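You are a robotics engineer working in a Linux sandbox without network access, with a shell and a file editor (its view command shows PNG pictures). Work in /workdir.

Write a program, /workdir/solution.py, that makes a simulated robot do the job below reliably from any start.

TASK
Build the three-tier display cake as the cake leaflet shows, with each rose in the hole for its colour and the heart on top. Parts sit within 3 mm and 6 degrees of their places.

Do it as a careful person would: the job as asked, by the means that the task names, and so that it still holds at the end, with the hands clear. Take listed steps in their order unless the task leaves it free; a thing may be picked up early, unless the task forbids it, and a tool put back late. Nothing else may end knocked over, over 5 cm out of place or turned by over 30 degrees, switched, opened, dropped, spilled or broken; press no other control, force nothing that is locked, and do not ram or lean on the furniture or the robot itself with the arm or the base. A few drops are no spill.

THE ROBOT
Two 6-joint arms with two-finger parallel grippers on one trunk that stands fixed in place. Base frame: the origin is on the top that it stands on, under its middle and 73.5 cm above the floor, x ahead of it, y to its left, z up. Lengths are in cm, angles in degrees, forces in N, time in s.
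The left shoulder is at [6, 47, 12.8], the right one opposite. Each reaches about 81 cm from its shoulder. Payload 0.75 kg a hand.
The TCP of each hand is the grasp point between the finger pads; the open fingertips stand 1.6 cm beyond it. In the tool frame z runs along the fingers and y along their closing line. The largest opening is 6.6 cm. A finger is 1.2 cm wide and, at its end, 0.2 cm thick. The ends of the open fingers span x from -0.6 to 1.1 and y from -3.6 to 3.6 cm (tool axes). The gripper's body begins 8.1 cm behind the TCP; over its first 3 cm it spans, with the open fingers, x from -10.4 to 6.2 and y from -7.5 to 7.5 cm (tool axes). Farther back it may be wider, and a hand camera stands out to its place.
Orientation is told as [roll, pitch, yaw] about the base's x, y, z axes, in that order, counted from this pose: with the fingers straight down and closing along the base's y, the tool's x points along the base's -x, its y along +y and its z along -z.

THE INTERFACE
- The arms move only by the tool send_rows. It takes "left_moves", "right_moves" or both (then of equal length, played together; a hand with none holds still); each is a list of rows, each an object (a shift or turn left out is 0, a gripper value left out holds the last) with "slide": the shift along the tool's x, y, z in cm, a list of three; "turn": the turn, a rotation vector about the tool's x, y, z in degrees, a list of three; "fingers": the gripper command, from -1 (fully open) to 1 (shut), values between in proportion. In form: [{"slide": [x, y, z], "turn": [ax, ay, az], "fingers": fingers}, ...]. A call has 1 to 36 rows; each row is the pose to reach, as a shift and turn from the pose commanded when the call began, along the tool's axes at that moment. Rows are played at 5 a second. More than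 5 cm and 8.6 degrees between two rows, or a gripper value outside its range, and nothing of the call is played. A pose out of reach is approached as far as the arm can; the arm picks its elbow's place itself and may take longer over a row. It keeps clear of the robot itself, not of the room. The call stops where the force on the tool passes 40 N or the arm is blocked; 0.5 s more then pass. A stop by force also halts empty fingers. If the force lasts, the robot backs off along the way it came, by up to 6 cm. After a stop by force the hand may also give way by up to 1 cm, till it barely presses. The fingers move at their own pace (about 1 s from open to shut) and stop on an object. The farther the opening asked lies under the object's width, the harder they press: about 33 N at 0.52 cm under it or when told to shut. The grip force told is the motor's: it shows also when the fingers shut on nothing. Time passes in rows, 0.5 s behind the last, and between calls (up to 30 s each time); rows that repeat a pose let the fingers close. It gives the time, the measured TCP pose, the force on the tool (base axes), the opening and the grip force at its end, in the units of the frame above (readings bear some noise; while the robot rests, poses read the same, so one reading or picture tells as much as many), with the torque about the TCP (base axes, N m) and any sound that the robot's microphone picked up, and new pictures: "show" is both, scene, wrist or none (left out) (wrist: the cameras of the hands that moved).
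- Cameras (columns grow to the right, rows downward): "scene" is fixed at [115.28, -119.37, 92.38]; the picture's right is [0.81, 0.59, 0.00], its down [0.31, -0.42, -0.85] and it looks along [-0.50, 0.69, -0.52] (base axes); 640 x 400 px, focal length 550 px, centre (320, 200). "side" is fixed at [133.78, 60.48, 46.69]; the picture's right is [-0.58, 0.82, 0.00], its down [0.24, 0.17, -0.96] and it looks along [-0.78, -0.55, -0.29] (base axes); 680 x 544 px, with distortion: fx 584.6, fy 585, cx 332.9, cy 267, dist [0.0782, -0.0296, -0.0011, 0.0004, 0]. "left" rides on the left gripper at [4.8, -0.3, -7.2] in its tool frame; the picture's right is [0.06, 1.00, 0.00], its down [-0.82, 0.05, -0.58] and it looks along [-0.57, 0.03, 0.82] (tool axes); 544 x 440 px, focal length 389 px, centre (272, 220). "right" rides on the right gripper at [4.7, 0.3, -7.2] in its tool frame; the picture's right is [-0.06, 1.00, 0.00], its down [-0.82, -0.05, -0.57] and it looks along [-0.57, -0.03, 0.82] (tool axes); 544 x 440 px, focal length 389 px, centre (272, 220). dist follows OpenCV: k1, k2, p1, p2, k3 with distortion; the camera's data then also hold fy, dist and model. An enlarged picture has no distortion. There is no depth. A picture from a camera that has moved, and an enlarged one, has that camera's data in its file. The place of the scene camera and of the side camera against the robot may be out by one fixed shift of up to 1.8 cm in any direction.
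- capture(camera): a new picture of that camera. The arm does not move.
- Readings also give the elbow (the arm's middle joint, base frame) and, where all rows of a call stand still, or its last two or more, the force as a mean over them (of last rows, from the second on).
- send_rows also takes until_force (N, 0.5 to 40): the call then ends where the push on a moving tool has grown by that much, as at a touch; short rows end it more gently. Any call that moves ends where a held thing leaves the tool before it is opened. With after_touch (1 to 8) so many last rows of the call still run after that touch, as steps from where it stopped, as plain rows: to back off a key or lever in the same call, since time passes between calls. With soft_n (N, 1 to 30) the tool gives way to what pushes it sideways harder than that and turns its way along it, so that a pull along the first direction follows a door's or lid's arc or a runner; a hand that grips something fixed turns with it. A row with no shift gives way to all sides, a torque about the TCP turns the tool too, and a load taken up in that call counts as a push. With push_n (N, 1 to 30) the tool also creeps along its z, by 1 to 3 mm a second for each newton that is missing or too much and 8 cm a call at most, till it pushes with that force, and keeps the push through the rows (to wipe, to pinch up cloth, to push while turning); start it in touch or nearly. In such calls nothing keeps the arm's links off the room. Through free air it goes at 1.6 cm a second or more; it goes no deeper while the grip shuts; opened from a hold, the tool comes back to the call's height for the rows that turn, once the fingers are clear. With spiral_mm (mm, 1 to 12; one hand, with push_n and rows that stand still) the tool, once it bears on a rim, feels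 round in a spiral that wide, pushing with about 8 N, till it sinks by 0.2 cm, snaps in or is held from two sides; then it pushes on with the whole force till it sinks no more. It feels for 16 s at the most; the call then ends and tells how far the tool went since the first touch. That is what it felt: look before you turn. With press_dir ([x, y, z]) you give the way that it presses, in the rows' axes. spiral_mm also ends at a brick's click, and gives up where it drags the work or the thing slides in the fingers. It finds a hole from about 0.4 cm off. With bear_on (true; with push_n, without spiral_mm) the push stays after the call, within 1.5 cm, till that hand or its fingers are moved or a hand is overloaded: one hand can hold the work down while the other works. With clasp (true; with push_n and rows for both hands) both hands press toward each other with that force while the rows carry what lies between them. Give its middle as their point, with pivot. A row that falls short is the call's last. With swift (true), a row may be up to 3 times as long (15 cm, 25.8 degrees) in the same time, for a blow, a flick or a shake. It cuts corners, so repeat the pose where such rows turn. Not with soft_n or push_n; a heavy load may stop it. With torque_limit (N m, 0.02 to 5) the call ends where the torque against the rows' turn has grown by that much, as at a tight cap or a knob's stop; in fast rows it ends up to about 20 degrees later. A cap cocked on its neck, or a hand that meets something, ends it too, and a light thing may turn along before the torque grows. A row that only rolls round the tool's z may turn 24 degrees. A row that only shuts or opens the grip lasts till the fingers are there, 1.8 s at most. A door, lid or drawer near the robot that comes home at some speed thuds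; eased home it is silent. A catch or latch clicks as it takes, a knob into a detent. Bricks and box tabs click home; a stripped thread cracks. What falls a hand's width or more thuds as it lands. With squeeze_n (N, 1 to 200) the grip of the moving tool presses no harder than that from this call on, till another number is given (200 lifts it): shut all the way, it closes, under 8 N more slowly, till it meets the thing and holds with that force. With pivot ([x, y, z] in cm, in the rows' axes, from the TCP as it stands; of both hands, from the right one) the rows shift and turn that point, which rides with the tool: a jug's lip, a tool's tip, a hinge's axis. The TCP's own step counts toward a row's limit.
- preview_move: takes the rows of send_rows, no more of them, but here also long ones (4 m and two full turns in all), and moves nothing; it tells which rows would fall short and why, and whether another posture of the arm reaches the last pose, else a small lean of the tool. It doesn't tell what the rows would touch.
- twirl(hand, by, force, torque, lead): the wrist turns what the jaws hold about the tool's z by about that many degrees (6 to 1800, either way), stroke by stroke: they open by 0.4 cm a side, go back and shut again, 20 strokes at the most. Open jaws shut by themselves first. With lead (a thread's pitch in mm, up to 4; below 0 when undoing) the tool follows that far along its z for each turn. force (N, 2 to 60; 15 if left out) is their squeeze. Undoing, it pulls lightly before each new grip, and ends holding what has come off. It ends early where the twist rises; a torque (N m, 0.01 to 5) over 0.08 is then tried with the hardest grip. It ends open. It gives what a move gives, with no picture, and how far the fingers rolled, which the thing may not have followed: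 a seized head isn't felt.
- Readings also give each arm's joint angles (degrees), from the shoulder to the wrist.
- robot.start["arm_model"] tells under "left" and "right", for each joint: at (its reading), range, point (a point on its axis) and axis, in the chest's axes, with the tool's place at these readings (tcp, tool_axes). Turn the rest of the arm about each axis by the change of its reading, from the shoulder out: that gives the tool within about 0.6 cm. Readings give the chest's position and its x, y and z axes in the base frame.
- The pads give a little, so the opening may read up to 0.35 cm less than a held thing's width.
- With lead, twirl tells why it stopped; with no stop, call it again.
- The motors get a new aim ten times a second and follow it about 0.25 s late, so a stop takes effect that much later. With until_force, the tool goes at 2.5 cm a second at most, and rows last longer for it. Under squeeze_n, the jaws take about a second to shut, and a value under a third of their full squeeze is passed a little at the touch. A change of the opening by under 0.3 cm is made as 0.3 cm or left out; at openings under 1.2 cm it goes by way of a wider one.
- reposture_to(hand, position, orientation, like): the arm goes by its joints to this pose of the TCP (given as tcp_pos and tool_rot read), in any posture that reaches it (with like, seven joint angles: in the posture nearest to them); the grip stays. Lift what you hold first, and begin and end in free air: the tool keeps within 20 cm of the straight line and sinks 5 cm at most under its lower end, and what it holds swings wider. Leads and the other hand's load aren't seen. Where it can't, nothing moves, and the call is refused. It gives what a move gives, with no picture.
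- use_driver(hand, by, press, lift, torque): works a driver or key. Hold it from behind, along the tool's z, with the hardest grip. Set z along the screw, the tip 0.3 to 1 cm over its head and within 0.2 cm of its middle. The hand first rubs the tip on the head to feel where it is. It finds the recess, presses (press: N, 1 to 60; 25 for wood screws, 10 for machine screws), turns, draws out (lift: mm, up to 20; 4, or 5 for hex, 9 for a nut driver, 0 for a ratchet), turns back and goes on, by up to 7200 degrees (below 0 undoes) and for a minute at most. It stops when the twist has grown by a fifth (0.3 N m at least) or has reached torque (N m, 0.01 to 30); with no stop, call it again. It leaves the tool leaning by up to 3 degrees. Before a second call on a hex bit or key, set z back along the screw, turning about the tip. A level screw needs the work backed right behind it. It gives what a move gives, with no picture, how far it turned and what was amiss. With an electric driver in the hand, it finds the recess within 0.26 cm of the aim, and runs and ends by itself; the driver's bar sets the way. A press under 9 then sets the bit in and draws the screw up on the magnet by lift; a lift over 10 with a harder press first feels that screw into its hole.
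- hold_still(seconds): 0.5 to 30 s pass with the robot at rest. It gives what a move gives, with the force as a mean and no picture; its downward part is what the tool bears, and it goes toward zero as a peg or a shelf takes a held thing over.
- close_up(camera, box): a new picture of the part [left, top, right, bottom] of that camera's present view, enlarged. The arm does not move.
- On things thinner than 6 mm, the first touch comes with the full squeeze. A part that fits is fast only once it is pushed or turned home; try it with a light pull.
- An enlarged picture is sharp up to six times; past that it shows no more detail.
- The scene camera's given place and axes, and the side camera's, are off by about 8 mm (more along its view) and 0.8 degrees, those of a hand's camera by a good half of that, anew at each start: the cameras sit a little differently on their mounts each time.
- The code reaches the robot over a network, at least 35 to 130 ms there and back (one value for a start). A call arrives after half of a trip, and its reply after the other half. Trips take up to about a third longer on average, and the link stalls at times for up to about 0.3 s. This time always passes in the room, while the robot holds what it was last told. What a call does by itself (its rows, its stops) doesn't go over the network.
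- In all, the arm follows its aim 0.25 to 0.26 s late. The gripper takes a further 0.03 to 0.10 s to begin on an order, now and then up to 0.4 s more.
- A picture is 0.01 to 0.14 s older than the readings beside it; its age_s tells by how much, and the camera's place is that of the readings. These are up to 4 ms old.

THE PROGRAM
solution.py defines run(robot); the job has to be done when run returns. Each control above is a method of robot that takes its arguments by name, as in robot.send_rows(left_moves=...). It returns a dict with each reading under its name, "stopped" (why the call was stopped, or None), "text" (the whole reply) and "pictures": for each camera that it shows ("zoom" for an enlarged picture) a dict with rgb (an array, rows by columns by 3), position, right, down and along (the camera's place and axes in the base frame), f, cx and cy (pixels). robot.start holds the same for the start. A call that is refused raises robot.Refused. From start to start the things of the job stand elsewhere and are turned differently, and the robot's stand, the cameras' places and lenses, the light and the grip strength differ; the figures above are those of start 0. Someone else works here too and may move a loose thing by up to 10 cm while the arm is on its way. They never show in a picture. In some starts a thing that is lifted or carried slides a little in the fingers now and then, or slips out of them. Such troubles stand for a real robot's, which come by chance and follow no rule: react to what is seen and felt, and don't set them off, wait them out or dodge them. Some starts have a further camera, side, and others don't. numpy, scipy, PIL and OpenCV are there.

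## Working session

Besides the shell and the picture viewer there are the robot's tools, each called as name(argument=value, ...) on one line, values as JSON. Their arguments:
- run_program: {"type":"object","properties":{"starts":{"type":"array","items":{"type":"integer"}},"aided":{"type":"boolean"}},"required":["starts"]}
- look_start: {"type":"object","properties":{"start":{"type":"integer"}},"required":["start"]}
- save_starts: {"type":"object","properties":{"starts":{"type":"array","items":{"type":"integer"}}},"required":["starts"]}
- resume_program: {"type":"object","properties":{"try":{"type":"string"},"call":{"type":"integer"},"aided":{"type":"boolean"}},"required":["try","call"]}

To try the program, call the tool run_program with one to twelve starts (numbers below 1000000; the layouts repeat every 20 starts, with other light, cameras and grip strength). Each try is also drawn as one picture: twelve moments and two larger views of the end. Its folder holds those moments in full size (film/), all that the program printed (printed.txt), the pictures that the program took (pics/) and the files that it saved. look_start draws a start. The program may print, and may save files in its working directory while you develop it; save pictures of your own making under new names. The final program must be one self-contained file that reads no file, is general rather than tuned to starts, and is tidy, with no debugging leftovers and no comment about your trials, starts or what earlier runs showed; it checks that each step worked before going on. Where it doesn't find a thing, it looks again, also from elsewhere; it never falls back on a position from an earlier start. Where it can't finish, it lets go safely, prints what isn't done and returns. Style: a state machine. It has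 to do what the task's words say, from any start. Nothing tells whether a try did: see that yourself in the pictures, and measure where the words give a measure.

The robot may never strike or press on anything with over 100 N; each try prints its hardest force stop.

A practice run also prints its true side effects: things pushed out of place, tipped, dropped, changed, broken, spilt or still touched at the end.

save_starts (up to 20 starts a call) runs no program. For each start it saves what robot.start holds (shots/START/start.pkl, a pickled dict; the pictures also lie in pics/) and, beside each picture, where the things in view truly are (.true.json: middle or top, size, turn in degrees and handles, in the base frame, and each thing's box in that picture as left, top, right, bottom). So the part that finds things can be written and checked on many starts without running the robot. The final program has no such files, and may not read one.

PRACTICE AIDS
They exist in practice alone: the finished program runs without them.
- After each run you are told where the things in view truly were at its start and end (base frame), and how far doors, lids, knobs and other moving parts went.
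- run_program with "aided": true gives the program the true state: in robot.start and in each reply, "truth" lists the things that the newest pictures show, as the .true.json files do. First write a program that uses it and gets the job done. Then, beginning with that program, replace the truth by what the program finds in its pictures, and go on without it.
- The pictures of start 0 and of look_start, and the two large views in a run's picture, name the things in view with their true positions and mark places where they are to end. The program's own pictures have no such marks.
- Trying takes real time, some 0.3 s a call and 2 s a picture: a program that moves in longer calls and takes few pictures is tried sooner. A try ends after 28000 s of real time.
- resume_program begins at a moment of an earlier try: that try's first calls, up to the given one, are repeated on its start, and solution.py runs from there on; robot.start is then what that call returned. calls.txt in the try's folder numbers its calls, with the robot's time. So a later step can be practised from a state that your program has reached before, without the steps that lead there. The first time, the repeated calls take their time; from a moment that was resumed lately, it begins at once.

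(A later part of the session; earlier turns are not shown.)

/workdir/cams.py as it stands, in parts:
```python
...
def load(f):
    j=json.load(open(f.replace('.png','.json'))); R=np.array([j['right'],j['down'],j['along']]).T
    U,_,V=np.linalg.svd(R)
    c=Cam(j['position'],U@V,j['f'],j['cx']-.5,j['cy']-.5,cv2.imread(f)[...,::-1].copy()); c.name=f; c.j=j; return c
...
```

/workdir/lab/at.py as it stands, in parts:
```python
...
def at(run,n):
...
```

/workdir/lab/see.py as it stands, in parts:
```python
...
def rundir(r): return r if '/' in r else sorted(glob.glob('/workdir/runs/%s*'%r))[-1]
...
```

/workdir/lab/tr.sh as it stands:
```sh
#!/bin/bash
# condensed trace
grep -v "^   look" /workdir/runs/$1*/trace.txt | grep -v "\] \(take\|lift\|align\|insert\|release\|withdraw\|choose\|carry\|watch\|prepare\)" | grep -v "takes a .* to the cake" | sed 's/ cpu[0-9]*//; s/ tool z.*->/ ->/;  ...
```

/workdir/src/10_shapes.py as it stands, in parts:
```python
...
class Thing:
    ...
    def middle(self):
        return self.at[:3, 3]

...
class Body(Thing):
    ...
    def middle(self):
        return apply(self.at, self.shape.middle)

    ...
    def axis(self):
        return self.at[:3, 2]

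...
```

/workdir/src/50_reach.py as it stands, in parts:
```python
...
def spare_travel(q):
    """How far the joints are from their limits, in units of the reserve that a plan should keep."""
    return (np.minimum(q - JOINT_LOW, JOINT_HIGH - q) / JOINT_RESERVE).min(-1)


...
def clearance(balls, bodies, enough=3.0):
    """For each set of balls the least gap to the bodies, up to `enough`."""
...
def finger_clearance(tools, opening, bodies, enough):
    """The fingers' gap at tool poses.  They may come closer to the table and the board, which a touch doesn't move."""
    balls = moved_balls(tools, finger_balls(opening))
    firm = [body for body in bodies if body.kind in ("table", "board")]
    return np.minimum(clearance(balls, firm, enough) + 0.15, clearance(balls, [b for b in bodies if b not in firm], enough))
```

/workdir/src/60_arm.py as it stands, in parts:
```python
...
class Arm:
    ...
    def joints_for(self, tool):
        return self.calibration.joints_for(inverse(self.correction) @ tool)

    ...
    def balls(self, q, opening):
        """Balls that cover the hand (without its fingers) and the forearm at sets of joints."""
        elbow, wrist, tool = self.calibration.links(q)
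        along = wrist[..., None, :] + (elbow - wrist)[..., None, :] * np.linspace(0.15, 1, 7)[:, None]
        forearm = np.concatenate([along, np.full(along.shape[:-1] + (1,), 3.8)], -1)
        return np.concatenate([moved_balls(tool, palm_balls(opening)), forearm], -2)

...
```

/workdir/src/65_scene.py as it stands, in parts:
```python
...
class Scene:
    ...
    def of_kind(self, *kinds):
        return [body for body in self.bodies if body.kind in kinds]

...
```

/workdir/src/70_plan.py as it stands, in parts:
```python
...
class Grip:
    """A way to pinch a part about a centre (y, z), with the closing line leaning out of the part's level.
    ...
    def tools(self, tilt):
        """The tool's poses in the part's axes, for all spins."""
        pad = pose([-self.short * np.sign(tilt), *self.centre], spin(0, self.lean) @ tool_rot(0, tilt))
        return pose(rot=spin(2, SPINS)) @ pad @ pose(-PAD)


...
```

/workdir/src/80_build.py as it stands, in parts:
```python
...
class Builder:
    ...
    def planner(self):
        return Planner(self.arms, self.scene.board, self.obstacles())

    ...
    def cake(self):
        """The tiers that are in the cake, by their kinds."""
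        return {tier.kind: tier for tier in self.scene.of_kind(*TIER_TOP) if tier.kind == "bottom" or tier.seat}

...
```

```bash
cd /workdir && cat src/50_reach.py src/60_arm.py src/62_router.py
```

```text
# ---------------------------------------------------------------------------------------------- reach and clearance

SHOULDERS = {"left": np.array([6.0, 47.0, 12.8]), "right": np.array([6.0, -47.0, 12.8])}
UPPER_ARM, FOREARM, WRIST_TO_TCP, ELBOW_BEND = 30.594, 30.0, 20.0, 11.31
JOINT_LOW, JOINT_HIGH = np.array([-130, -90, 24, -170, 7, -170]), np.array([130, 69.5, 165, 170, 123, 170])
JOINT_RESERVE = np.array([5, 4, 10, 8, 6, 8])
FINGERS_DOWN = np.diag([-1.0, 1.0, -1.0])
CAMERA_IN_TOOL, CAMERA_LOOKS = np.array([4.75, 0, -7.2]), unit([-0.57, 0, 0.82])
FULL_OPENING = 6.6


def links(shoulder, q):
    """The elbow, the wrist and the tool's pose for joint angles."""
    q = np.moveaxis(np.asarray(q, float), -1, 0)
    waist = spin(2, q[0])
    forearm = waist @ spin(1, q[1] + q[2])
    rot = forearm @ spin(2, q[3]) @ spin(1, q[4]) @ spin(2, q[5])
    elbow = shoulder + UPPER_ARM * (waist @ spin(1, q[1] + ELBOW_BEND))[..., 2]
    wrist = elbow + FOREARM * forearm[..., 2]
    return elbow, wrist, pose(wrist + WRIST_TO_TCP * rot[..., 2], rot)


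def joints_for(shoulder, tool, least_bend=0.1):
    """The joint angles for tool poses.  A wrist that lies too far out is drawn in till the elbow has the least bend."""
    w = tool[..., :3, 3] - WRIST_TO_TCP * tool[..., :3, 2] - shoulder
    far = np.clip(length(w), 1, length(UPPER_ARM * heading(0) + FOREARM * heading(least_bend)))
    bend = np.degrees(np.arccos((far ** 2 - UPPER_ARM ** 2 - FOREARM ** 2) / (2 * UPPER_ARM * FOREARM)))
    lean = np.degrees(np.arctan2(length(w[..., :2]), w[..., 2])
                      - np.arccos((far ** 2 + UPPER_ARM ** 2 - FOREARM ** 2) / (2 * UPPER_ARM * far)))
    m = np.swapaxes(spin(2, bearing(w)) @ spin(1, lean + bend), -1, -2) @ tool[..., :3, :3]
    return np.stack([bearing(w), lean - ELBOW_BEND, bend + ELBOW_BEND, bearing(m[..., 2]), angle_between(m[..., 2], UP),
                     bearing(m[..., 2, :] * [-1, 1, 1])], -1)


def spare_travel(q):
    """How far the joints are from their limits, in units of the reserve that a plan should keep."""
    return (np.minimum(q - JOINT_LOW, JOINT_HIGH - q) / JOINT_RESERVE).min(-1)


def tool_rot(azimuth, tilt, roll=0.0):
    """The fingers lean from straight down toward an azimuth; with no roll the camera is under the hand."""
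    return spin(2, azimuth) @ spin(1, -np.asarray(tilt)) @ FINGERS_DOWN @ spin(2, roll)


def finger_balls(opening):
    """Balls (x, y, z, radius in the tool's axes) that cover the two fingers."""
    balls = []
    for back in (0, 0.5, 1.1, 1.8, 2.7, 3.7, 4.8, 6.0):
        xs = np.linspace(0.05 - 0.36 * back, 0.95 + 0.2 * back, 3)
        ys = (0.05,) if back == 0 else (0.05 + 0.1 * back, 0.12 + 0.44 * back)
        balls += [(x, side * (opening / 2 + y), 1.55 - back, 0.05) for x in xs for y in ys for side in (1, -1)]
    return np.array(balls)


def palm_balls(opening):
    """Balls that cover the rest of the hand."""
    balls = [(x, side * (opening / 2 + y), z, 1.2) for x, z in ((1.9, -5.3), (-1.3, -5.6), (1.5, -7.4)) for y in (1.6, 3.0)
             for side in (1, -1)]
    balls += [(x, y, -9.7, 1.9) for x in (-0.7, 1.0) for y in np.linspace(-6, 6, 7)]
    balls += [(5.2, 0, -8.0, 1.3), (4.0, 0, -10.0, 1.2), (-5.0, 0, -13.0, 2.2)]
    balls += [(x, y, z, 1.4) for x, z in ((-9.3, -11.0), (-7.9, -10.0), (-6.6, -9.1), (-7.4, -12.5)) for y in (-1.1, 1.1)]
    return np.array(balls + [(0, 0, z, 3.8) for z in (-13.5, -16.5, -20)])


@functools.cache
def body_balls(kind):
    """Balls that cover a part, in its own axes."""
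    shape = SHAPES[kind]
    balls = []
    for x, y, z0, z1, r in shape.drums:
        if r < 1.5:
            inset = min(r, (z1 - z0) / 2)
            balls += [(x, y, z, r) for z in np.linspace(z0 + inset, z1 - inset, int((z1 - z0) / r) + 1)]
        else:
            balls += [(*(r * out[:2]), z, 0.1) for out in heading(np.arange(0, 360, 15)) for z in (z0, z1)]
    if shape.blocks:
        balls += [(*corner, 0.05) for corner in shape.edges[::3, 0]]
    return np.array(balls)


def moved_balls(at, balls):
    points = apply(at, balls[:, :3])
    return np.concatenate([points, np.broadcast_to(balls[:, 3:], points.shape[:-1] + (1,))], -1)


class Table:
    """The table top with the arms' bases on it, as something to keep clear of."""

    kind, middle, radius = "table", np.zeros(3), np.inf

    @staticmethod
    def distance(points, within=np.inf):
        out = np.hypot(points[..., 0] - SHOULDERS["left"][0], np.abs(points[..., 1]) - SHOULDERS["left"][1])
        return np.minimum(points[..., 2], np.maximum(out - 11, points[..., 2] - 18))


def clearance(balls, bodies, enough=3.0):
    """For each set of balls the least gap to the bodies, up to `enough`."""
    points, radii = balls[..., :3], balls[..., 3]
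    least = np.full(len(balls), float(enough))
    middles = (points.max(-2) + points.min(-2)) / 2
    spans = (length(points - middles[:, None]) + radii).max(-1)
    for body in bodies:
        near = (length(middles - body.middle) - spans - body.radius < least) & (least > -0.5)
        if near.any():
            gaps = body.distance(points[near], enough + radii[near]) - radii[near]
            least[near] = np.minimum(least[near], gaps.min(-1))
    return least


def finger_clearance(tools, opening, bodies, enough):
    """The fingers' gap at tool poses.  They may come closer to the table and the board, which a touch doesn't move."""
    balls = moved_balls(tools, finger_balls(opening))
    firm = [body for body in bodies if body.kind in ("table", "board")]
    return np.minimum(clearance(balls, firm, enough) + 0.15, clearance(balls, [b for b in bodies if b not in firm], enough))

# ---------------------------------------------------------------------------------------------- the arms

FRICTION_LAG = np.array([0.30, 0.62, 0.40, 0.15, 0.17, 0.30])  # how far each joint trails its aim when it moves
LEAST_STEP = np.array([0.3, 0.4, 0.35, 0.3, 0.3, 0.4])  # a joint that breaks loose jumps about so far
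LANDING_SPREAD = np.array([0.12, 0.17, 0.15, 0.12, 0.12, 0.15])
MOST_SAG = np.array([0.6, 1.0, 1.0, 0.8, 0.8, 0.8])  # how far an aim may be corrected; more would lean on something
SAG_LEARNING = np.array([0.5, 0.55, 0.35, 0.2, 0.4, 0.2])  # the share of a miss that is likely to come again
JOINT_SETS = np.array(list(itertools.product((False, True), repeat=6)))[1:]


class Interrupted(Exception):
    """A move ended early, or what was to be done can't go on as planned."""


class Arm:
    """One arm.  `q` are the joints as read, `aim` the joints as commanded, `hand` is where the tool truly is."""

    def __init__(self, robot, side):
        self.robot, self.side, self.shoulder = robot, side, SHOULDERS[side]
        self.signs = np.array([-1, 1, 1, -1, 1, -1] if side == "left" else [1] * 6)  # of the joints' readings
        self.calibration, self.correction = Calibration(self.shoulder), np.eye(4)
        self.hand, self.held = Thing(np.eye(4)), None
        self.note(robot.start)
        self.mount = inverse(links(self.shoulder, self.q)[2]) @ camera_pose(robot.start["pictures"][side])
        self.extra_sag, self.opening_asked = np.zeros(6), FULL_OPENING
        self.aim, self.aim_known = self.q - self.sag(self.q), False

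    def note(self, reply):
        rot = Rotation.from_euler("xyz", reply[self.side + "_tool_rot"], degrees=True).as_matrix() @ FINGERS_DOWN
        self.q = joints_for(self.shoulder, pose(reply[self.side + "_tcp_pos"], rot))
        self.is_twisted = np.abs(np.delete(reply[self.side + "_joint angles"], 2) * self.signs - self.q).max() > 6
        self.opening = reply[self.side + "_gripper_width"]
        self.hand.at = self.tool_at(self.q)
        return reply

    def believe(self, hand):
        """Takes the hand's present pose and doubt as given, also for the poses near it."""
        self.correction = hand.at @ inverse(self.calibration.links(self.q)[2])
        self.hand.at, self.hand.doubt = hand.at, hand.doubt

    def picture(self):
        return self.robot.capture(camera=self.side)["pictures"][self.side]

    def is_shut(self):
        return self.opening < 0.15

    def is_laden(self):
        return self.held is not None and self.held.kind in TIER_TOP

    def tool_at(self, q):
        return self.correction @ self.calibration.links(q)[2]

    def joints_for(self, tool):
        return self.calibration.joints_for(inverse(self.correction) @ tool)

    def nearest_joints(self, tool, least_bend=13):
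        """The joints for a pose of the tool, or for the nearest one that the arm can take."""
        return np.clip(self.calibration.joints_for(inverse(self.correction) @ tool, least_bend), JOINT_LOW - 2, JOINT_HIGH + 1)

    def balls(self, q, opening):
        """Balls that cover the hand (without its fingers) and the forearm at sets of joints."""
        elbow, wrist, tool = self.calibration.links(q)
        along = wrist[..., None, :] + (elbow - wrist)[..., None, :] * np.linspace(0.15, 1, 7)[:, None]
        forearm = np.concatenate([along, np.full(along.shape[:-1] + (1,), 3.8)], -1)
        return np.concatenate([moved_balls(tool, palm_balls(opening)), forearm], -2)

    def fingers(self):
        """The kinds of the two fingers and their poses in the tool's axes."""
        return [(kind, pose([0, side * self.opening / 2, 0])) for kind, side in (("finger+", 1), ("finger-", -1))]

    def bodies(self):
        """The arm as it stands now."""
        upper_arm = np.linspace([*self.shoulder, 5], [*self.calibration.links(self.q)[0], 5], 6)
        return [Cloud(np.vstack([self.balls(self.q, self.opening), upper_arm]))] + [
            Body(kind, self.hand.at @ at) for kind, at in self.fingers()]

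    def gaps(self, q, bodies, enough):
        """The least gap of the arm, and of what it holds, to the bodies at each set of joints."""
        tools, opening = self.tool_at(q), max(self.opening, self.opening_asked)
        balls = [self.balls(q, opening), moved_balls(tools, finger_balls(opening)[::3])]
        if self.held:
            balls.append(moved_balls(tools @ self.held.offset, body_balls(self.held.kind)))
        return clearance(np.concatenate(balls, -2), [body for body in bodies if body is not self.held], enough)

    def sag(self, q):
        """How far the joints give under the weight of the arm and its load."""
        upper, fore = np.sin(np.radians([q[1] + ELBOW_BEND, q[1] + q[2]]))
        out, sideways, _ = spin(2, -q[0]) @ links(self.shoulder, q)[2][:3, 2]
        return np.array([0, 0.6 + upper - 0.2 * out, 0.55 + 0.3 * out, -0.55 * sideways * fore, 0.05, 0]) + self.extra_sag

    def guess_aim(self, reply):
        """A stop changes the pose that rows are counted from, for both arms."""
        self.note(reply)
        self.aim, self.aim_known = self.q - self.sag(self.q), False

    def take_known_aim(self, q):
        """Goes to a posture by the joints, which also tells what pose later rows are counted from."""
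        tool = links(self.shoulder, q)[2]
        orientation = Rotation.from_matrix(tool[:3, :3] @ FINGERS_DOWN).as_euler("xyz", degrees=True)
        like = np.insert(q * self.signs, 2, 0)
        self.note(self.robot.reposture_to(hand=self.side, position=tool[:3, 3].tolist(), orientation=orientation.tolist(),
                                          like=like.tolist()))
        self.aim, self.aim_known, self.extra_sag = q, True, np.zeros(6)

    def send(self, aims, pace=1.0, rest=1, **options):
        """Plays joint aims as rows; a pace under 1 makes the rows shorter."""
        rows = []
        for start, end in zip([self.aim] + list(aims), aims):
            tools = links(self.shoulder, np.linspace(start, end, 9))[2]
            way = length(np.diff(tools[:, :3, 3], axis=0)).max() * 8 / 4.2
            swing = length(steps_between(tools[:-1], tools[1:])[:, 3:]).max() * 8 / 8.0
            count = int(max(way, swing, np.abs(end - start).max() / 12) / pace) + 1
            rows += list(np.linspace(start, end, count + 1)[1:])
        rows += [rows[-1]] * rest
        while rows:
            now, rows = rows[:22], rows[22:]
            steps = inverse(links(self.shoulder, self.aim)[2]) @ links(self.shoulder, now)[2]
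            fingers = float(np.clip(1 - 2 * self.opening_asked / FULL_OPENING, -1, 1))
            moves = [{"slide": s[:3, 3].tolist(), "turn": turn_of(s[:3, :3]).tolist(), "fingers": fingers} for s in steps]
            reply = self.note(self.robot.send_rows(**{self.side + "_moves": moves}, **options))
            self.aim = now[-1]
            if reply["stopped"] or self.is_twisted:
                self.aim_known = False
                raise Interrupted(f"the {self.side} arm: {reply['stopped'] or 'it has taken another posture'}")

    def follow(self, path, pace=1.0, in_touch=False):
        """Moves through joint angles, aiming ahead for weight and friction, and learns from where it lands."""
        aims = []
        self.extra_sag *= 1 - min(np.abs(path[-1] - self.q).max() / 60, 0.5)
        for start, end in zip([self.q] + list(path), path):
            moving = np.clip((end - start) / 0.15, -1, 1)
            aims += [q - self.sag(q) + FRICTION_LAG * moving for q in (start, end)]
        self.send(aims, pace)
        if not in_touch:
            self.extra_sag = np.clip(self.extra_sag + SAG_LEARNING * np.abs(moving) * (self.q - end), -MOST_SAG, MOST_SAG)

    def slide(self, shift, pace=0.5, in_touch=False):
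        """Moves the tool straight, without turning it."""
        tools = [raised(self.hand.at, shift * share) for share in np.linspace(0, 1, int(length(shift) / 2.5) + 2)[1:]]
        self.follow(self.nearest_joints(np.array(tools)), pace, in_touch)

    def fine_step(self, goal, point, tolerance):
        """Joints that bring a point of the tool nearest to its goal when as few joints as needed break loose.

        The tolerance is a covariance of the step.  It also returns the present error in units of the tolerance.
        """
        wanted = self.nearest_joints(goal) - self.q
        tools = self.tool_at(self.q + wanted / 2 + np.vstack([np.zeros(6), 0.01 * np.eye(6)])) @ pose(point)
        rates = np.linalg.solve(np.linalg.cholesky(tolerance), steps_between(tools[[0] * 6], tools[1:]).T / 0.01)
        error, options = rates @ wanted, []
        for chosen in JOINT_SETS:
            step = np.linalg.solve((rates * chosen).T @ (rates * chosen) + 0.3 * np.eye(6), (rates * chosen).T @ error + 0.3 * wanted)
            step = np.sign(step) * np.maximum(np.abs(step), LEAST_STEP) * chosen
            options.append((((error - rates @ step) ** 2).sum() + ((rates * chosen * LANDING_SPREAD) ** 2).sum(), step))
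        return self.q + min(options, key=lambda option: option[0])[1], length(error)

    def settle(self, goal, point, tolerance, tries=10):
        """Corrects the tool's pose till it is within the tolerance; returns the error left, in units of it."""
        miss = np.zeros(3)
        for attempt in range(tries + 1):
            q, error = self.fine_step(goal, point, tolerance)
            if error < 1 + 0.1 * attempt or attempt == tries:
                return error
            before, miss = miss, apply(self.tool_at(self.nearest_joints(goal)), point) - apply(self.hand.at, point)
            if attempt > 2 and before @ miss > 0.8 ** 2:
                raise Interrupted(f"something holds the {self.side} hand up")
            self.follow([q], 0.3)

    def press(self, goal, point, tolerance, tries):
        """Like settle, where the tool may touch something: it only insists on the height, and not for long."""
        sag = self.extra_sag.copy()
        for _ in range(tries):
            self.follow([self.fine_step(goal, point, tolerance)[0]], 0.15)
            if (apply(self.hand.at, point) - apply(goal, point))[2] < 0.25:
                break
        self.extra_sag = sag

    def set_fingers(self, opening, **options):
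        self.opening_asked = min(opening, FULL_OPENING)
        self.send([self.aim], rest=6, **options)

# ---------------------------------------------------------------------------------------------- free ways

LIFTS = ((3, 0), (6, 0), (6, 3), (10, 2), (15, 5), (21, 8), (28, 12))  # shifts up and toward the shoulder
JOINT_SWEEP = np.array([1, 1, 0.8, 0.4, 0.4, 0.25])  # about how far the hand moves for a degree of each joint


class Router:
    """Finds joint angles that lead an arm to a goal with a margin to the bodies.  Near the ends the margin is less."""

    def __init__(self, arm, goal, bodies, margin):
        self.arm, self.bodies, self.margin, ends = arm, bodies, margin, np.array([arm.q, goal])
        self.ends, self.end_places, self.end_gaps = ends, arm.tool_at(ends)[:, :3, 3], arm.gaps(ends, bodies, margin)

    def is_free(self, start, end):
        arm, q = self.arm, np.linspace(start, end, int(np.abs((end - start) * JOINT_SWEEP).max() / 1.5) + 3)
        tools = arm.tool_at(q)
        if arm.is_laden() and angle_between((tools @ arm.held.offset)[:, :3, 2], UP).max() > 25:
            return False
        needed = (self.end_gaps - 0.15 + 0.3 * length(tools[:, None, :3, 3] - self.end_places)).min(1)
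        return (arm.gaps(q, self.bodies, self.margin) >= np.minimum(needed, self.margin - 0.01)).all()

    def lifted(self, q):
        """Free ways from one of the ends, among them those that lift the tool."""
        tool, inward = self.arm.tool_at(q), -heading(q[0])
        options = self.arm.joints_for(np.array([raised(tool, rise * UP + back * inward) for rise, back in LIFTS]))
        return [[q]] + [[q, option] for option in options if spare_travel(option) > 0 and self.is_free(q, option)]

    def plain_way(self):
        """The straight way, or else the shortest that leads over what is between; None if there is none."""
        if self.is_free(*self.ends):
            return [self.ends[1]]
        pairs = list(itertools.product(*map(self.lifted, self.ends)))
        ways = [a + b[::-1] for a, b in pairs]
        ways += [a + [(a[-1] + b[-1]) / 2 - [0, up, 0, 0, 0, 0]] + b[::-1] for a, b in pairs for up in (10, 25)]
        ways.sort(key=lambda way: np.abs(np.diff(way, axis=0)).max(1).sum())
        return next((way[1:] for way in ways if all(map(self.is_free, way[::-1], way[-2::-1]))), None)

    def winding_way(self):
        """A way found by growing a tree of random free steps from each end till they meet, or None."""
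        arm, trees = self.arm, [self.lifted(q) for q in self.ends]

        def nearest(tree, q):
            return min(tree, key=lambda way: length((way[-1] - q) * JOINT_SWEEP))

        for step in range(400):
            aim = self.ends[0] + RANDOM.random() * (self.ends[1] - self.ends[0])
            aim = np.clip(aim + RANDOM.normal([0, -12, 0, 0, 0, 0], [15, 15, 20, 25, 25, 25]), JOINT_LOW, JOINT_HIGH)
            way = nearest(trees[step % 2], aim)
            q = way[-1] + (aim - way[-1]) * min(1, RANDOM.uniform(4, 20) / length((aim - way[-1]) * JOINT_SWEEP))
            if arm.is_laden():
                tool = arm.tool_at(q)
                q = arm.nearest_joints(pose(tool[:3, 3], turn_onto((tool @ arm.held.offset)[:3, 2], UP) @ tool[:3, :3]))
            if spare_travel(q) > 0 and self.is_free(way[-1], q):
                trees[step % 2].append(way + [q])
                there, back = (nearest(tree, q) for tree in trees)
                if self.is_free(there[-1], back[-1]):
                    return self.shortened(there + back[::-1])
        return None

    def shortened(self, way):
        kept = [0]
        while kept[-1] < len(way) - 1:
            onward = range(len(way) - 1, kept[-1] + 1, -1)
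            kept.append(next((i for i in onward if self.is_free(way[kept[-1]], way[i])), kept[-1] + 1))
        return [way[i] for i in kept[1:]]
```

```bash
cd /workdir && cat src/65_scene.py; cat lab/at.py; ps aux | grep l2.py
```

```text
# ---------------------------------------------------------------------------------------------- the scene

KIT = {"bottom": 1, "middle": 1, "top": 1, **SMALL_PARTS}
USUAL_BOARD, USUAL_LEAFLET = pose([45, 0, 0]), pose([29, 0, 0])
NAMES = {kind: kind for kind in SHAPES} | {tier: tier + " tier" for tier in TIER_TOP} | {rose: rose + " rose" for rose in ROSES}
WHOLE_TABLE = [(48, -27, 2), (48, 0, 2), (48, 27, 2)]


def flat_spread(shift, angle):
    """The doubt of something that lies flat on the table."""
    return spread([shift, shift, 0.001], [0.001, 0.001, angle])


def fit_mount(mount, views):
    """The camera's pose in the tool's axes, from its views of the fingers, which are given in those axes."""
    camera = Thing(mount)
    for reaches in ((40, 28, 18, 10), (8, 5, 3)):
        start, camera.at, camera.doubt = camera.at, mount, spread(0.4, 0.5)
        for view, fingers in views:
            view.bearer, view.offset = camera, np.eye(4)
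            adjust([view], fingers, [camera], reaches, start=[start])
            start = camera.at
    return camera.at


def presence(body, views, others):
    """How much of a body the views show where it should be, and how much of it they show to be something else."""
    points, labels = probes_of(body.kind)
    shown = absent = 0
    for view in views:
        if view.may_show(body) and (weight := view.detail(body)):
            sight = ((apply(inverse(body.at), view.eye) - body.shape.middle) @ SIGHT_LINES.T).argmax()
            chances = view.chances_in_sight(apply(body.at, points[sight, :INNER_PROBES]), set(others) - {body})
            own = (chances[:, body.labels].sum(1) + chances[np.arange(INNER_PROBES), labels[sight]]).mean() / 2
            shown, absent = shown + weight * own, absent + weight * ((chances.sum(1) - chances[:, FINGER]).mean() - own)
    return shown, absent


def hole_shows(part, views, others):
    """Whether the views show the hole bare in which a part should sit."""
    points = apply(part.seat.at, 0.25 * heading(np.arange(0, 360, 60)) + SUNK[part.kind] * UP)
    label = RINGS[part.kind][1] if part.kind in RINGS else BORE
    return sum(view.detail(part) * view.chances_in_sight(points, set(others) - {part})[:, label].mean() for view in views) > 0.6


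def turn_by_feet(tier, views, others):
    """The turn about its axis that puts a tier's feet where the views show feet; 0 unless that is clear."""
    angles = np.arange(0, 360, 5)
    ring = apply(tier.at, three(length(tier.shape.drums[-1, :2]), 180)[0] @ np.swapaxes(spin(2, angles), 1, 2) + 0.3 * UP)
    votes = np.zeros(len(angles))
    for view in views:
        toward = unit((view.eye - tier.middle) * [1, 1, 0])
        front = spin(2, np.array([-40, -15, 15, 40])) @ toward * 0.9
        points = (ring[:, None] + front).reshape(-1, 3)
        pixels = view.project(points)
        far, label, _ = cast_all([other for other in others if view.may_show(other)] + view.screens(), view.eye, view.rays(pixels))
        seen = view.shows(points) & ((far > length(points - view.eye)) | (label == FOOT))
        votes += (seen * (view.chances_at(pixels[None])[0][:, [FOOT, PLATE, KNOB]] @ [1, 0.7, 0.7] - 0.25)).reshape(len(angles), -1).mean(1)
    votes = votes.reshape(3, -1).sum(0)
    return angles[votes.argmax()] if votes.max() > max(votes[0], 0) + 0.25 else 0


class Scene:
    """What is known of the things on the table, and the looking that keeps it true."""

    def __init__(self, robot, arms):
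        self.robot, self.arms = robot, arms
        self.camera = View(robot.start["pictures"]["scene"])
        self.board = Body("board", USUAL_BOARD)
        self.bodies, self.strayed, self.lost_at = [self.board], [], []

    def of_kind(self, *kinds):
        return [body for body in self.bodies if body.kind in kinds]

    def missing(self):
        return [kind for kind, count in KIT.items() for _ in range(count - len(self.of_kind(kind)))]

    def zoom(self, point, half):
        """The scene camera's enlarged view of what lies within about `half` of a point."""
        camera, point = self.camera, np.asarray(point, float)
        reach = np.clip(half * camera.f / length(point - camera.eye) / camera.size[1], 1 / 12, 0.45) * camera.size
        centre = np.clip(camera.project(point), reach, camera.size - reach)
        box = np.round(np.r_[centre - reach, centre + reach]).astype(int).tolist()
        view = View(self.robot.close_up(camera="scene", box=box)["pictures"]["zoom"], camera)
        view.obstacles = [body for arm in self.arms for body in arm.bodies()]
        return view

    def hand_view(self, arm):
        view = View(arm.picture(), arm.hand, arm.mount)
        view.riders = [(kind, inverse(arm.mount) @ at) for kind, at in arm.fingers()]
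        view.obstacles = [body for other in self.arms if other is not arm for body in other.bodies()]
        view.arm, view.q, view.is_sure = arm, arm.q, len(arm.calibration.sightings) > 3
        return view

    def find_board(self):
        """Finds the board, the leaflet and the scene camera's true pose; tells whether it did."""
        view, told, trials = self.zoom(USUAL_BOARD[:3, 3], 42), self.camera.at, []
        view.ride_on(None)
        for shift in itertools.product((0, -2.5, 2.5), (0, -2.5, 2.5), (0,)):
            board = Body("board", raised(USUAL_BOARD, shift), flat_spread(2.5, 0.001))
            view.at, view.doubt = told, spread(1.5, 0.8)
            outlines = adjust([view], [board], [view, board], (12, 8, 5, 3), start=[rough_camera(view, [board])])
            trials.append((agreement(outlines), len(trials), view.at, board.at))
            if trials[-1][0] > 0.5:
                break
        fit, _, view.at, self.board.at = max(trials)
        self.camera.at, self.camera.doubt, self.board.doubt = view.at, spread(0.5, 0.3), flat_spread(0.1, 0.1)
        self.find_leaflet(view)
        return fit > 0.2

    def find_leaflet(self, view):
        leaflet = Body("leaflet", USUAL_LEAFLET, flat_spread(6, 8))
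        adjust([view], [leaflet], [leaflet], (50, 35, 24, 16, 10, 6, 4), self.bodies)
        self.bodies = [body for body in self.bodies if body.kind != "leaflet"] + [leaflet]

    def loosen(self, body, slack=1.0):
        """Allows for what may have happened to a body since it was last seen."""
        if body.is_held():
            hand = body.bearer.at
            axes = lever(body.middle - apply(hand, PAD)) @ np.kron(np.eye(2), hand[:3, :3])
            body.doubt = axes @ spread([0.15 * slack, 0.05, 0.15 * slack], np.array([2, 4, 2]) * slack) @ axes.T
        elif body.seat:
            body.doubt = spread(0.02 * slack, 0.2 * slack)
        elif body.kind in ("bottom", "leaflet", "board"):
            body.doubt = body.doubt + flat_spread(0.06 * slack, 0.4 * slack)
        else:
            body.doubt = body.doubt + spread(0.06 * slack, 1.5 * slack)

    def other_poses(self, body, views):
        """Poses that a body may have instead of the one it is thought to have."""
        if body.is_held():
            hand = body.bearer.at
            return [nudged(body.at, np.r_[0, 0, 0, angle * hand[:3, 1]], apply(hand, PAD)) for angle in (-70, -45, -20, 20, 45, 70)]
        if body.kind not in SMALL_PARTS:
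            return [body.at @ pose(rot=spin(2, angle)) for angle in (-40, -20, 20, 40, 60)]
        poses = Search(views, set(self.bodies) - {body}).likely_poses(body.kind, body.middle + [[-3.5], [3.5]])
        return poses + [body.at @ pose(7.6 * UP, spin(0, 180))] * (body.kind == "pillar")

    def hovering(self, body):
        """How far a loose small part clearly hovers over all that could bear it, or (below 0) is sunk into something."""
        if body.bearer or body.kind not in SMALL_PARTS:
            return 0
        corners = apply(body.at, body.shape.corners)
        room = min(other.distance(corners, 3).min() for other in self.bodies + [Table] if other is not body)
        may_be_in_hole = angle_between(body.axis, UP) < 20 and corners[:, 2].min() > BOARD_TOP - 0.2
        return room - np.clip(room, -np.inf if may_be_in_hole else -0.25, 0.3)

    def ground(self, body):
        """Moves a body that hovers or is sunk toward where it would be borne, as far as its doubt allows."""
        body.at = nudged(body.at, -self.hovering(body) * body.doubt[2] / (body.doubt[2, 2] + 0.003), body.middle)

    def refit(self, body, views, poses=None):
        """Fits a body afresh with all that it bears, from several poses.  It stays unless one is clearly better."""
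        group = [other for other in self.bodies if body in other.chain()]

        def merit():
            shown, absent = presence(body, views, self.bodies)
            return self.fit_of(group, views)[0] + 0.5 * (shown - absent) / (shown + absent + 0.3) - min(abs(self.hovering(body)), 0.3)

        poses = [body.at] + self.other_poses(body, views) if poses is None else poses
        trials = [(max(merit() + 0.15, 0.4), -1, body.at, body.doubt)]
        self.loosen(body, 4 if body.is_held() else 15)
        doubt = body.doubt
        for at in poses:
            body.at, body.doubt = at, doubt
            adjust(views, group, [body], (22, 14, 9, 6, 4), self.bodies)
            self.ground(body)
            trials.append((merit(), len(trials), body.at, body.doubt))
        body.at, body.doubt = max(trials)[2:]

    def fit_of(self, bodies, views, outlines=None):
        """The share of some bodies' outlines that lies on edges, and how many points of them the views show well."""
        outlines = outlines or [outline.seek(4) for outline in outlines_of(views, bodies, self.bodies)]
        weighed = [(outline, outline.view.detail(outline.body)) for outline in outlines if outline.body in bodies]
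        count = sum(weight * len(outline.own) for outline, weight in weighed)
        return sum(weight * outline.matched().sum() for outline, weight in weighed) / (count + 5), count

    def is_amiss(self, body, views, outlines=None, beyond_doubt=False):
        """Whether the views speak against a body being where it is thought to be."""
        shown, absent = presence(body, views, self.bodies) if body.kind in KIT else (1, 0)
        fit, count = self.fit_of([body], views, outlines)
        if beyond_doubt:
            return absent > max(0.35, 4 * shown) or (body.kind in TIER_TOP and count > 20 * body.radius and fit < 0.12)
        return absent > max(0.3, shown) or (count > 12 * body.radius and fit < 0.2)

    def lose(self, body):
        """Forgets a body and all that it bears.  The cake itself is kept, to be found again as a whole."""
        print(f"The {NAMES[body.kind]} has to be found anew.")
        self.lost_at.append(body.middle)
        for arm in self.arms:
            arm.held = None if arm.held is body else arm.held
        if body.kind == "bottom":
            self.strayed = [other for other in self.bodies if body in other.chain()]
        self.bodies = [other for other in self.bodies if body not in other.chain()]

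    def look(self, arms, point=None, half=7, in_touch=False):
        """Takes pictures from the hands, and of a point with the scene camera, and brings what they show up to date."""
        for arm in arms:
            arm.believe(arm.calibration.hand(arm.q))
            if arm.held and arm.is_shut():
                self.lose(arm.held)
            if in_touch or arm.is_laden():
                arm.hand.doubt = arm.hand.doubt + spread(0.12, 0.35)
        views = [self.hand_view(arm) for arm in arms] + ([] if point is None else [self.zoom(point, half)])
        shown = [body for body in self.bodies if any(view.may_show(body) for view in views)]
        movable = [body for body in shown if body is not self.board and not (body.seat and body.kind in SMALL_PARTS)]
        for body in movable:
            self.loosen(body)
        self.camera.doubt = self.camera.doubt + spread(0.005, 0.005)
        lookers = [arm.hand for arm in arms] + [self.camera]
        before = [(item, item.offset, item.doubt) for item in lookers + movable]
        starts = [self.rough_hand(view, shown) for view in views[:len(arms)]]
        outlines = adjust(views, shown, lookers + movable, (12, 7, 4, 3), start=starts)
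        if amiss := [body for body in movable if self.is_amiss(body, views, outlines)]:
            for item, offset, doubt in before:
                item.offset, item.doubt = offset, doubt
            sound = [body for body in shown if not set(amiss) & set(body.chain())]
            outlines = adjust(views, sound, lookers + [body for body in movable if body in sound], (12, 7, 4, 3), shown, starts)
        for part in shown:
            if part.seat and part.kind in SMALL_PARTS and hole_shows(part, views, shown):
                part.leave_seat()
                amiss.append(part)
        for body in sorted(amiss, key=lambda body: -body.radius):
            if body.kind == "leaflet":
                self.find_leaflet(self.zoom(USUAL_BOARD[:3, 3], 42))
            elif body in self.bodies and self.is_amiss(body, views):
                self.refit(body, views)
                if not body.is_held() and self.is_amiss(body, views, beyond_doubt=True):
                    self.lose(body)
        for body in movable:
            self.ground(body)
        for tier in set(self.of_kind("top")) & set(shown):
            if not tier.seat and (angle := turn_by_feet(tier, views, self.bodies)):
                tier.at, tier.doubt = tier.at @ pose(rot=spin(2, wrap(angle, 120))), spread(0.1, [1, 1, 5])
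                adjust(views, [tier], [tier], (6, 4, 3), shown)
        for arm, view, (_, at, doubt) in zip(arms, views, before):
            view.fit = agreement([outline for outline in outlines if outline.view is view])
            if view.fit < 0.25:
                arm.hand.at, arm.hand.doubt = at, doubt
            elif not in_touch and not arm.is_laden():
                arm.calibration.learn(arm.q, arm.hand.at, np.linalg.inv(arm.hand.doubt) - np.linalg.inv(doubt))
            arm.believe(arm.hand)
            view.ride_on(None)
        return views

    @staticmethod
    def rough_hand(view, bodies):
        """Where a hand's fit is to begin: where it is thought to be, unless that is very doubtful."""
        hand = view.bearer
        to_eye = lever(view.eye - hand.middle)
        view.doubt = to_eye @ hand.doubt @ to_eye.T
        if np.trace(view.doubt[:3, :3]) < 0.1 and np.trace(view.doubt[3:, 3:]) < 0.8:
            return hand.at
        return rough_camera(view, bodies) @ inverse(view.offset)

    def search(self, views, kinds):
        """Looks through views for missing things of some kinds.  It returns spots where those still missing may be."""
        for view in views:
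            if view.arm:
                view.at = view.arm.calibration.links(view.q)[2] @ view.arm.mount
        large = [body for body in self.of_kind("leaflet", *TIER_TOP) if not body.bearer]
        for body in large:
            self.loosen(body, 3)
        adjust(views, self.bodies, [self.camera] + large, (8, 5, 3))
        search = Search(views, self.bodies)
        for kind in kinds:
            while kind in self.missing() and (body := search.find(kind)):
                if kind == "bottom" and self.strayed:
                    self.bodies, cake, self.strayed = self.bodies + self.strayed, self.strayed[0], []
                    cake.at = body.at
                    self.refit(cake, views, body.at @ pose(rot=spin(2, np.arange(0, 360, 60))))
                    search = Search(views, self.bodies)
                else:
                    self.bodies.append(body)
        return search.hints
"""rebuilds the Builder as it was after a look: at(run,n)"""
from see import *
class Fake:
    Refused=KeyError
def at(run,n):
    run=rundir(run); L=pickle.load(open(run+'/log.pkl','rb')); K=pickle.load(open(run+'/looks.pkl','rb')); ST=pickle.load(open(run+'/states.pkl','rb')); F=files(run)
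    s=[s for s in ST if s['n']<=n][-1]; k=[k for k in K if k['n']<=n][-1]; d=[d for d in L if d['n']<=n and 'left_tcp_pos' in d][-1]
    R=Fake(); R.start=dict(d,pictures=s['pics']); b=S.Builder(R)
    for a,x in zip(b.arms,s['arms']):
        a.calibration.take(x['values']); a.calibration.doubt=x['doubt']; a.calibration.sightings=x['sightings']; a.__dict__.update(x['attrs']); a.note(d); a.opening_asked=a.opening
    sc=b.scene; sc.camera.at,sc.camera.doubt=s['camera']; sc.bodies=[S.Body(x[0],x[1],S.spread(.05,1)) for x in k['bodies']]; sc.board=sc.bodies[0]; b.foreseen=s['foreseen']
    for x,y in zip(sc.bodies,k['bodies']):
        if y[3]=='held': a=min(b.arms,key=lambda a:S.length(a.hand.middle-x.middle)); x.ride_on(a.hand); a.held=b.part=x; b.arm=a
    b.take_stock(); b.truth=next((d['truth'] for d in L[::-1] if d['n']<=n and d.get('truth')),None)
    def views(*ns):
        V=[view_of(k,F[k['n']])[0] for k in K if k['n'] in ns]
        return V
    b.views=views; return b
agent     3988  0.0  0.0   4320  2684 ?        S    01:25   0:00 grep l2.py
```

look_start(start=162)

```text
time_s: 0.0
left_tcp_pos: [30.93, 17.21, 24.43]
left_tool_rot: [0.9, 0.8, -0.3]
left_ft_force: [0.4, 0.3, 0.3]
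left_moment: [0.02, 0.02, -0.02]
left_gripper_width: 6.6
left_gripper_force: 0.0
left_joint angles: [50.1, 6.6, 0.0, 78.7, 0.1, 96.0, 49.7]
left_elbow: [11.99, 39.79, 41.91]
right_tcp_pos: [32.91, -71.49, 23.4]
right_tool_rot: [0.9, 1.2, -0.2]
right_ft_force: [-0.9, -0.9, -0.6]
right_moment: [0.0, -0.01, 0.01]
right_gripper_width: 6.6
right_gripper_force: 0.0
right_joint angles: [-42.2, 1.9, 0.0, 86.6, -0.1, 93.0, -42.1]
right_elbow: [11.09, -51.7, 42.6]
chest position: [-0.0, -0.0, 12.81]
chest axes: [[1.0, -0.0004, 0.0], [0.0004, 1.0, 0.0], [0.0, 0.0, 1.0]]
pictures: runs/022_start162/pics/000_scene.png, runs/022_start162/pics/000_right.png, runs/022_start162/pics/000_left.png, runs/022_start162/pics/000_side.png
```

```bash
cd /workdir && cat src/20_kit.py; cat lab/p1.py | head -60; ls shots | tr '\n' ' '
```

```text
# ---------------------------------------------------------------------------------------------- the kit
# Every part has its origin at its lowest point as it stands in the cake, and its z axis upward.

BOARD_TOP = 1.2
RACKS = [  # x, y, half width, half length, top, radius of the bores, their offsets along y
    (-6.5, -27.5, 1.5, 7.8, 3.2, 0.61, (-6, 0, 6)),
    (-0.5, -27.5, 1.5, 7.8, 3.2, 0.61, (-6, 0, 6)),
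    (6, -27.5, 1.2, 7.8, 3, 0.37, (-6, 0, 6)),
    (12.5, -27.5, 1.2, 7.8, 3, 0.37, (-6, 0, 6)),
    (7.5, 27.5, 1.2, 7.8, 3, 0.37, (-6, 0, 6)),
    (14, 27.5, 1.4, 1.4, 3.2, 0.37, (0,))]
MAT_X, MAT_Y = (-9.94, 20.72), (-37.2, 37.2)
TIER_TOP = {"bottom": 5.8, "middle": 5.1, "top": 4.5}
KNOB_TOP = {"middle": 7.3, "top": 6.7}
HOLES = {  # the holes in a tier for each kind of part
    "bottom": {"pillar": three(4.6, 180), "red": three(7.6, 180), "pink": three(7.6, 0)},
    "middle": {"pillar": three(2.9, 180), "yellow": three(4.4, 0)},
    "top": {}}
RINGS = {"pillar": (0.8, SOCKET), "red": (0.78, RED_RING), "pink": (0.78, PINK_RING), "yellow": (0.78, YELLOW_RING)}


def board_shape():
    rim = np.array([-0.7, 0.7])
    blocks = [(box(MAT_X + rim, MAT_Y + rim, (0, BOARD_TOP - 0.01)), OTHER),
              (box(MAT_X, MAT_Y, (BOARD_TOP - 0.01, BOARD_TOP)), MAT)]
    bores = []
    for x, y, wide, long, top, radius, offsets in RACKS:
        blocks.append((box((x - wide, x + wide), (y - long, y + long), (BOARD_TOP, top)), RACK))
        bores += [disc(x, y + offset, top, radius, BORE) for offset in offsets]
    return Shape(bores, blocks)


def leaflet_shape():
    sheet = [(x + d, y, z) for x, z in ((0, 0), (-13.54, 27.01)) for d in (0, -0.3) for y in (-21, 21)]
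    return Shape(blocks=[(sheet, LEAFLET), (box((-19.16, 0), (-21, 21), (0, 0.1)), LEAFLET)])


def tier_shape(name, icing, plate, plate_top, ribbon_top, below=None):
    top, under = TIER_TOP[name], 0.8 if below else 0
    profiles = [(0, 0, [
        (under, 0, PLATE), (under, plate - (0.25 if below else 0), PLATE), (plate_top - 0.1, plate, PLATE),
        (plate_top, plate, PLATE), (plate_top, icing + 0.28, TRIM), (plate_top + 0.3, icing + 0.28, TRIM),
        (plate_top + 0.45, icing + 0.02, TRIM), (ribbon_top, icing + 0.02, ICING), (top - 0.34, icing, ICING),
        (top - 0.1, icing - 0.1, ICING), (top, icing - 0.34, ICING), (top, 0, None)])]
    drums = [(0, 0, under, plate_top + 0.3, plate), (0, 0, plate_top, top, icing)]
    for kind, holes in HOLES[name].items():
        profiles += [disc(x, y, top, *RINGS[kind]) for x, y, _ in holes]
    if below:
        knob = KNOB_TOP[name]
        profiles += [(0, 0, [(top, 0.87, KNOB), (knob, 0.87, KNOB), (knob, 0, None)]), disc(0, 0, knob, 0.32, BORE)]
        profiles += [(x, y, [(0, 0, FOOT), (0, 0.88, FOOT), (under, 0.95, None)]) for x, y, _ in HOLES[below]["pillar"]]
        drums += [(0, 0, top, knob, 0.87)] + [(x, y, 0, under, 0.95) for x, y, _ in HOLES[below]["pillar"]]
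    return Shape(profiles, drums=drums)


def pillar_shape():
    return Shape([(0, 0, [
        (0, 0, SPIGOT), (0, 0.42, SPIGOT), (0.32, 0.56, SPIGOT), (1.8, 0.56, PILLAR), (1.8, 0.99, PILLAR),
        (2.06, 0.99, PILLAR), (2.43, 0.76, PILLAR), (5.26, 0.7, PILLAR), (5.47, 0.99, PILLAR), (5.8, 0.99, PILLAR),
        (5.8, 0.56, CAP), (6.11, 0.56, CAP), (6.5, 0.31, CAP), (6.5, 0, None)])],
        drums=[(0, 0, 0, 6.5, 0.55), (0, 0, 1.8, 5.75, 0.97)])


def rose_shape(colour):
    return Shape([(0, 0, [
        (0, 0, STEM), (0, 0.06, STEM), (0.46, 0.28, STEM), (1.67, 0.28, STEM), (1.67, 0.63, STEM),
        (1.96, 1.04, colour), (2.35, 1.25, colour), (3.05, 1.34, colour), (3.43, 0.95, colour), (3.69, 0.4, colour),
        (3.69, 0, None)])], drums=[(0, 0, 0, 1.7, 0.3), (0, 0, 1.65, 3.7, 0.75), (0, 0, 2.0, 3.35, 1.3)])


def heart_shape():
    lobe = (1.1, 4.98, 0) + 1.14 * heading(np.arange(-25, 151, 25))
    half = [(-0.1, 2.47), (0.1, 2.47), (1.53, 3.73), *lobe[:, :2]]
    pin = [(0, 0, PIN), (0, 0.12, PIN), (0.4, 0.28, PIN), (1.76, 0.28, PIN), (1.76, 0.71, PIN), (2.06, 0.71, PIN),
           (2.68, 0.3, PIN), (2.68, 0, None)]
    halves = [([(x, side * y, z) for y, z in half for x in (-0.31, 0.31)], HEART) for side in (1, -1)]
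    return Shape([(0, 0, pin)], halves, [(0, 0, 0, 1.8, 0.3), (0, 0, 1.8, 2.7, 0.7)])


def finger_shape(side):
    """A finger in the tool's axes, as it stands when the gripper is shut."""
    wedge = box((-0, 0.99), (0, side * 0.16), (1.6,)) + box((-2.23, 2.21), (side * 0.61, side * 2.9), (-4.55,))
    section = (1.76, -4.91, 0) + 1.05 * heading(np.array([-100, -60, -20, 10, 35, 60, 100, 180]))
    return Shape(blocks=[(wedge, FINGER), ([(x, side * y, z) for x, z, _ in section for y in (0.5, 4)], FINGER)])


SHAPES = {
    "board": board_shape(), "leaflet": leaflet_shape(), "pillar": pillar_shape(), "heart": heart_shape(),
    "bottom": tier_shape("bottom", 9.2, 10.55, 0.82, 2.17),
    "middle": tier_shape("middle", 5.8, 6.37, 1, 2.46, below="bottom"),
    "top": tier_shape("top", 3.6, 4.17, 1, 2.47, below="middle"),
    "red": rose_shape(RED), "pink": rose_shape(PINK), "yellow": rose_shape(YELLOW),
    "finger+": finger_shape(1), "finger-": finger_shape(-1),
    "clutter": Shape(blocks=[(box((22, 74), (-52, 52), (0, 9)), OTHER)])}  # where things not yet found may lie
from fit_run import *
class Rob:
    def __init__(s,r):
        d=pickle.load(open(f'/workdir/runs/{r}/log.pkl','rb'))[0]; s.start=d
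def play(r,verbose=True):
    F=pickle.load(open(f'/workdir/lab/fits/{r}.pkl','rb')); B=[S.Body(k,at) for k,at,t in F['bodies']]; arms=[S.Arm(Rob(r),s) for s in('left','right')]
    for a in arms: a.calibration.take(0*a.calibration.values)
    out=[]; t0=time.time()
    for i,(tier,kinds) in enumerate(S.LEAFLET_STEPS):
        T={b.kind:b for b in B if b.kind=='bottom' or b.kind in S.TIER_TOP and b.seat}
        if tier not in T: break
        places=[p for k in kinds for p in S.places_on(T[tier],k)]; n=0; ahead=True
        while places and n<14:
            parts=[b for b in B if b.kind in kinds and not b.seat]; n+=1
            if not parts: out.append('[missing]'); break
            P=S.Planner(arms,B[0],B+[S.Table]); t=ahead and P.foresee(S.LEAFLET_STEPS[i:],T); ahead=bool(t); t=t or P.choose(parts,places)
            if t is None: out.append('[NONE %s %s]'%([(b.kind,b.middle.round().tolist(),b.axis.round(1).tolist()) for b in parts],[p.middle.round().tolist() for p in places])); break
            gr,tau=[(g,x) for g in S.GRIPS[t.part.kind] for x in g.tilts][t.grasp[0]]
            out.append('%s%s%s%s%d:%.1f'%('!'*ahead,'' if t.place.final else '*R' if t.place.sunk else '*L',t.part.kind[:3],t.arm.side[0].upper(),tau,t.safety)+('/%d'%gr.lean)*bool(gr.lean))
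            t.part.at=t.place.at
            if t.place.final: t.part.seat=t.place; places.remove(t.place)
    print(r[9:],' '.join(out),'t%d'%(time.time()-t0),flush=True)
    return B,arms
if __name__=='__main__':
    for i in sys.argv[1:] or range(20): play(COLLECTED[int(i)])
0 1 10 11 12 13 14 15 16 17 18 19 2 3 4 5 6 7 8 9 
```

View /workdir/runs/022_start162/pics/000_scene.png

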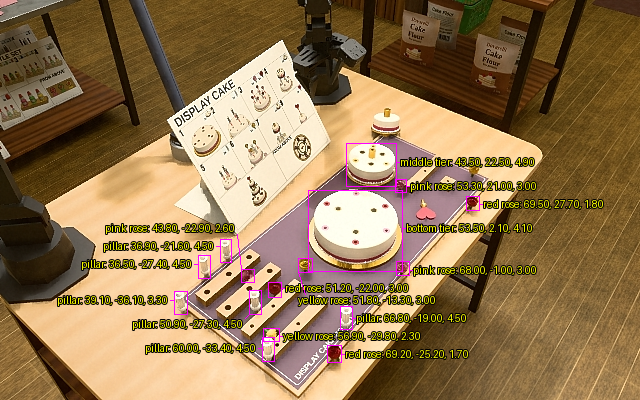

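View /workdir/runs/022_start162/pics/000_side.png

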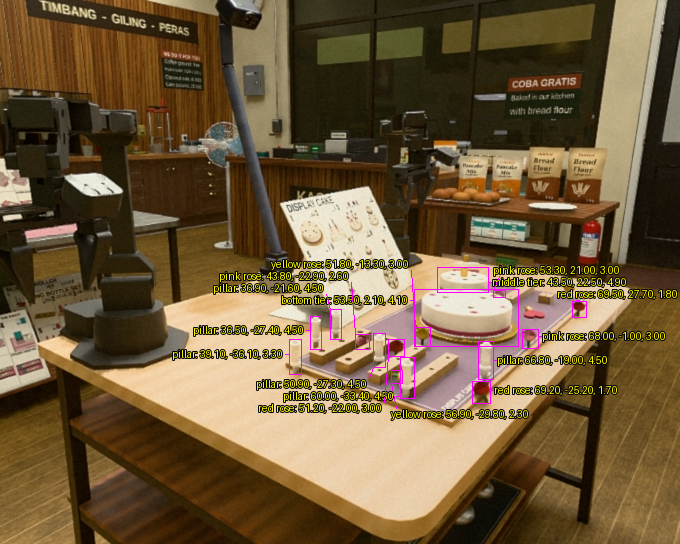

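```bash
cd /workdir/lab && cat > t_far.py <<'E'
from at import *
import itertools
for run in ['021_start162','021_start182','021_start202']:
    L=pickle.load(open(rundir(run)+'/states.pkl','rb'))
    b=at(run,44)
    P=b.planner()
    rose=max(b.scene.of_kind('pink'),key=lambda r:r.middle[0]-abs(r.middle[1])*.3)
    print(run,rose.middle.round(1),rose.axis.round(2),b.cake()['bottom'].middle.round(1),b.scene.board.at[:3,3].round(1))
    others=P.others(rose)
    for arm in b.arms:
        res=[]
        for lean in (0,20,-20,30,-30,40,-40,50,-50,60,-60,75,-75,90,-90):
            for cz in (2.5,2.7):
              for tilt in range(44,100,3):
                g=S.Grip((0,cz),2.6,0,lean)
                T=rose.at@g.tools(tilt)
                q=arm.joints_for(T); sp=S.spare_travel(q)
                ok=sp>-0.6
                if not ok.any(): continue
                fc=S.finger_clearance(T[ok],3.2,others,1)
                hg=S.clearance(arm.balls(q[ok],3.2),others+[rose],3)+.3
                for i,s in enumerate(S.SPINS[ok]):
                    res.append((min(sp[ok][i],fc[i]/.3,hg[i]/1.3),lean,cz,tilt,s,sp[ok][i],fc[i],hg[i],q[ok][i].round(0)))
        res.sort(key=lambda r:-r[0])
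        print(arm.side)
        seen=set()
        for r in res:
            if abs(r[1]) in seen: continue
            seen.add(abs(r[1])); print('  %.2f lean %d cz %.1f tilt %d spin %d  joint %.2f finger %.2f hand %.2f'%r[:8],r[8])
E
python3 t_far.py
```

```text
Traceback (most recent call last):
  File "/workdir/lab/t_far.py", line 7, in <module>
    rose=max(b.scene.of_kind('pink'),key=lambda r:r.middle[0]-abs(r.middle[1])*.3)
ValueError: max() iterable argument is empty
```

```bash
cd /workdir/lab && ./tr.sh 021_start162 40 | head -30; grep -n "RESUME" ../runs/021_start1[68]2/trace.txt ../runs/021_start202/trace.txt | head -20
```

```text
[17 t22] survey
[44 t76] approach pillar [ 36.96 -28.6 4
 MISSED 61 [ 0.15 -0.04 0.81 0.39 -0.44 
16 [-9.78 35.67 18.67 -0.41 69.25 0.27]
12 [-10.03 35.89 18.91 0.19 66.8 -0.25]
11.5 [-10. 36.99 16.53 0.06 68.08 0.19]
12 [-10.02 37.76 14.98 -0.27 68.87 0.19]
40 [-9.99 25.7 39.02 0.07 70.79 -0.09]
[85 t133] recover
Traceback (most recent call last):
 File "solution.py", line 6114, in run
 else: b=DEV['b']=Builder(robot); b.run(
 ~~~~~^^^^^^^^^^^
 File "solution.py", line 1989, in run
 state = state()
 File "solution.py", line 6103, in g
 if sum(bool(x.seat) for x in b.scene.bo
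 ^^^^^^^^^^^^
<run_path>.Enough

During handling of the above exception, 

Traceback (most recent call last):
 File "solution.py", line 6117, in run
 try: after(b)
 ~~~~~^^^
 File "solution.py", line 6128, in after
 b.recover(); print(a.is_twisted,a.q,LOG
 ~~~~~~~^^^^^^^^^^^^^^^^^^^^^
../runs/021_start162/trace.txt:18:[44 t76 cpu24] choose RESUME 44
../runs/021_start182/trace.txt:17:[42 t71 cpu24] choose RESUME 42
../runs/021_start202/trace.txt:17:[42 t73 cpu24] choose RESUME 42
```

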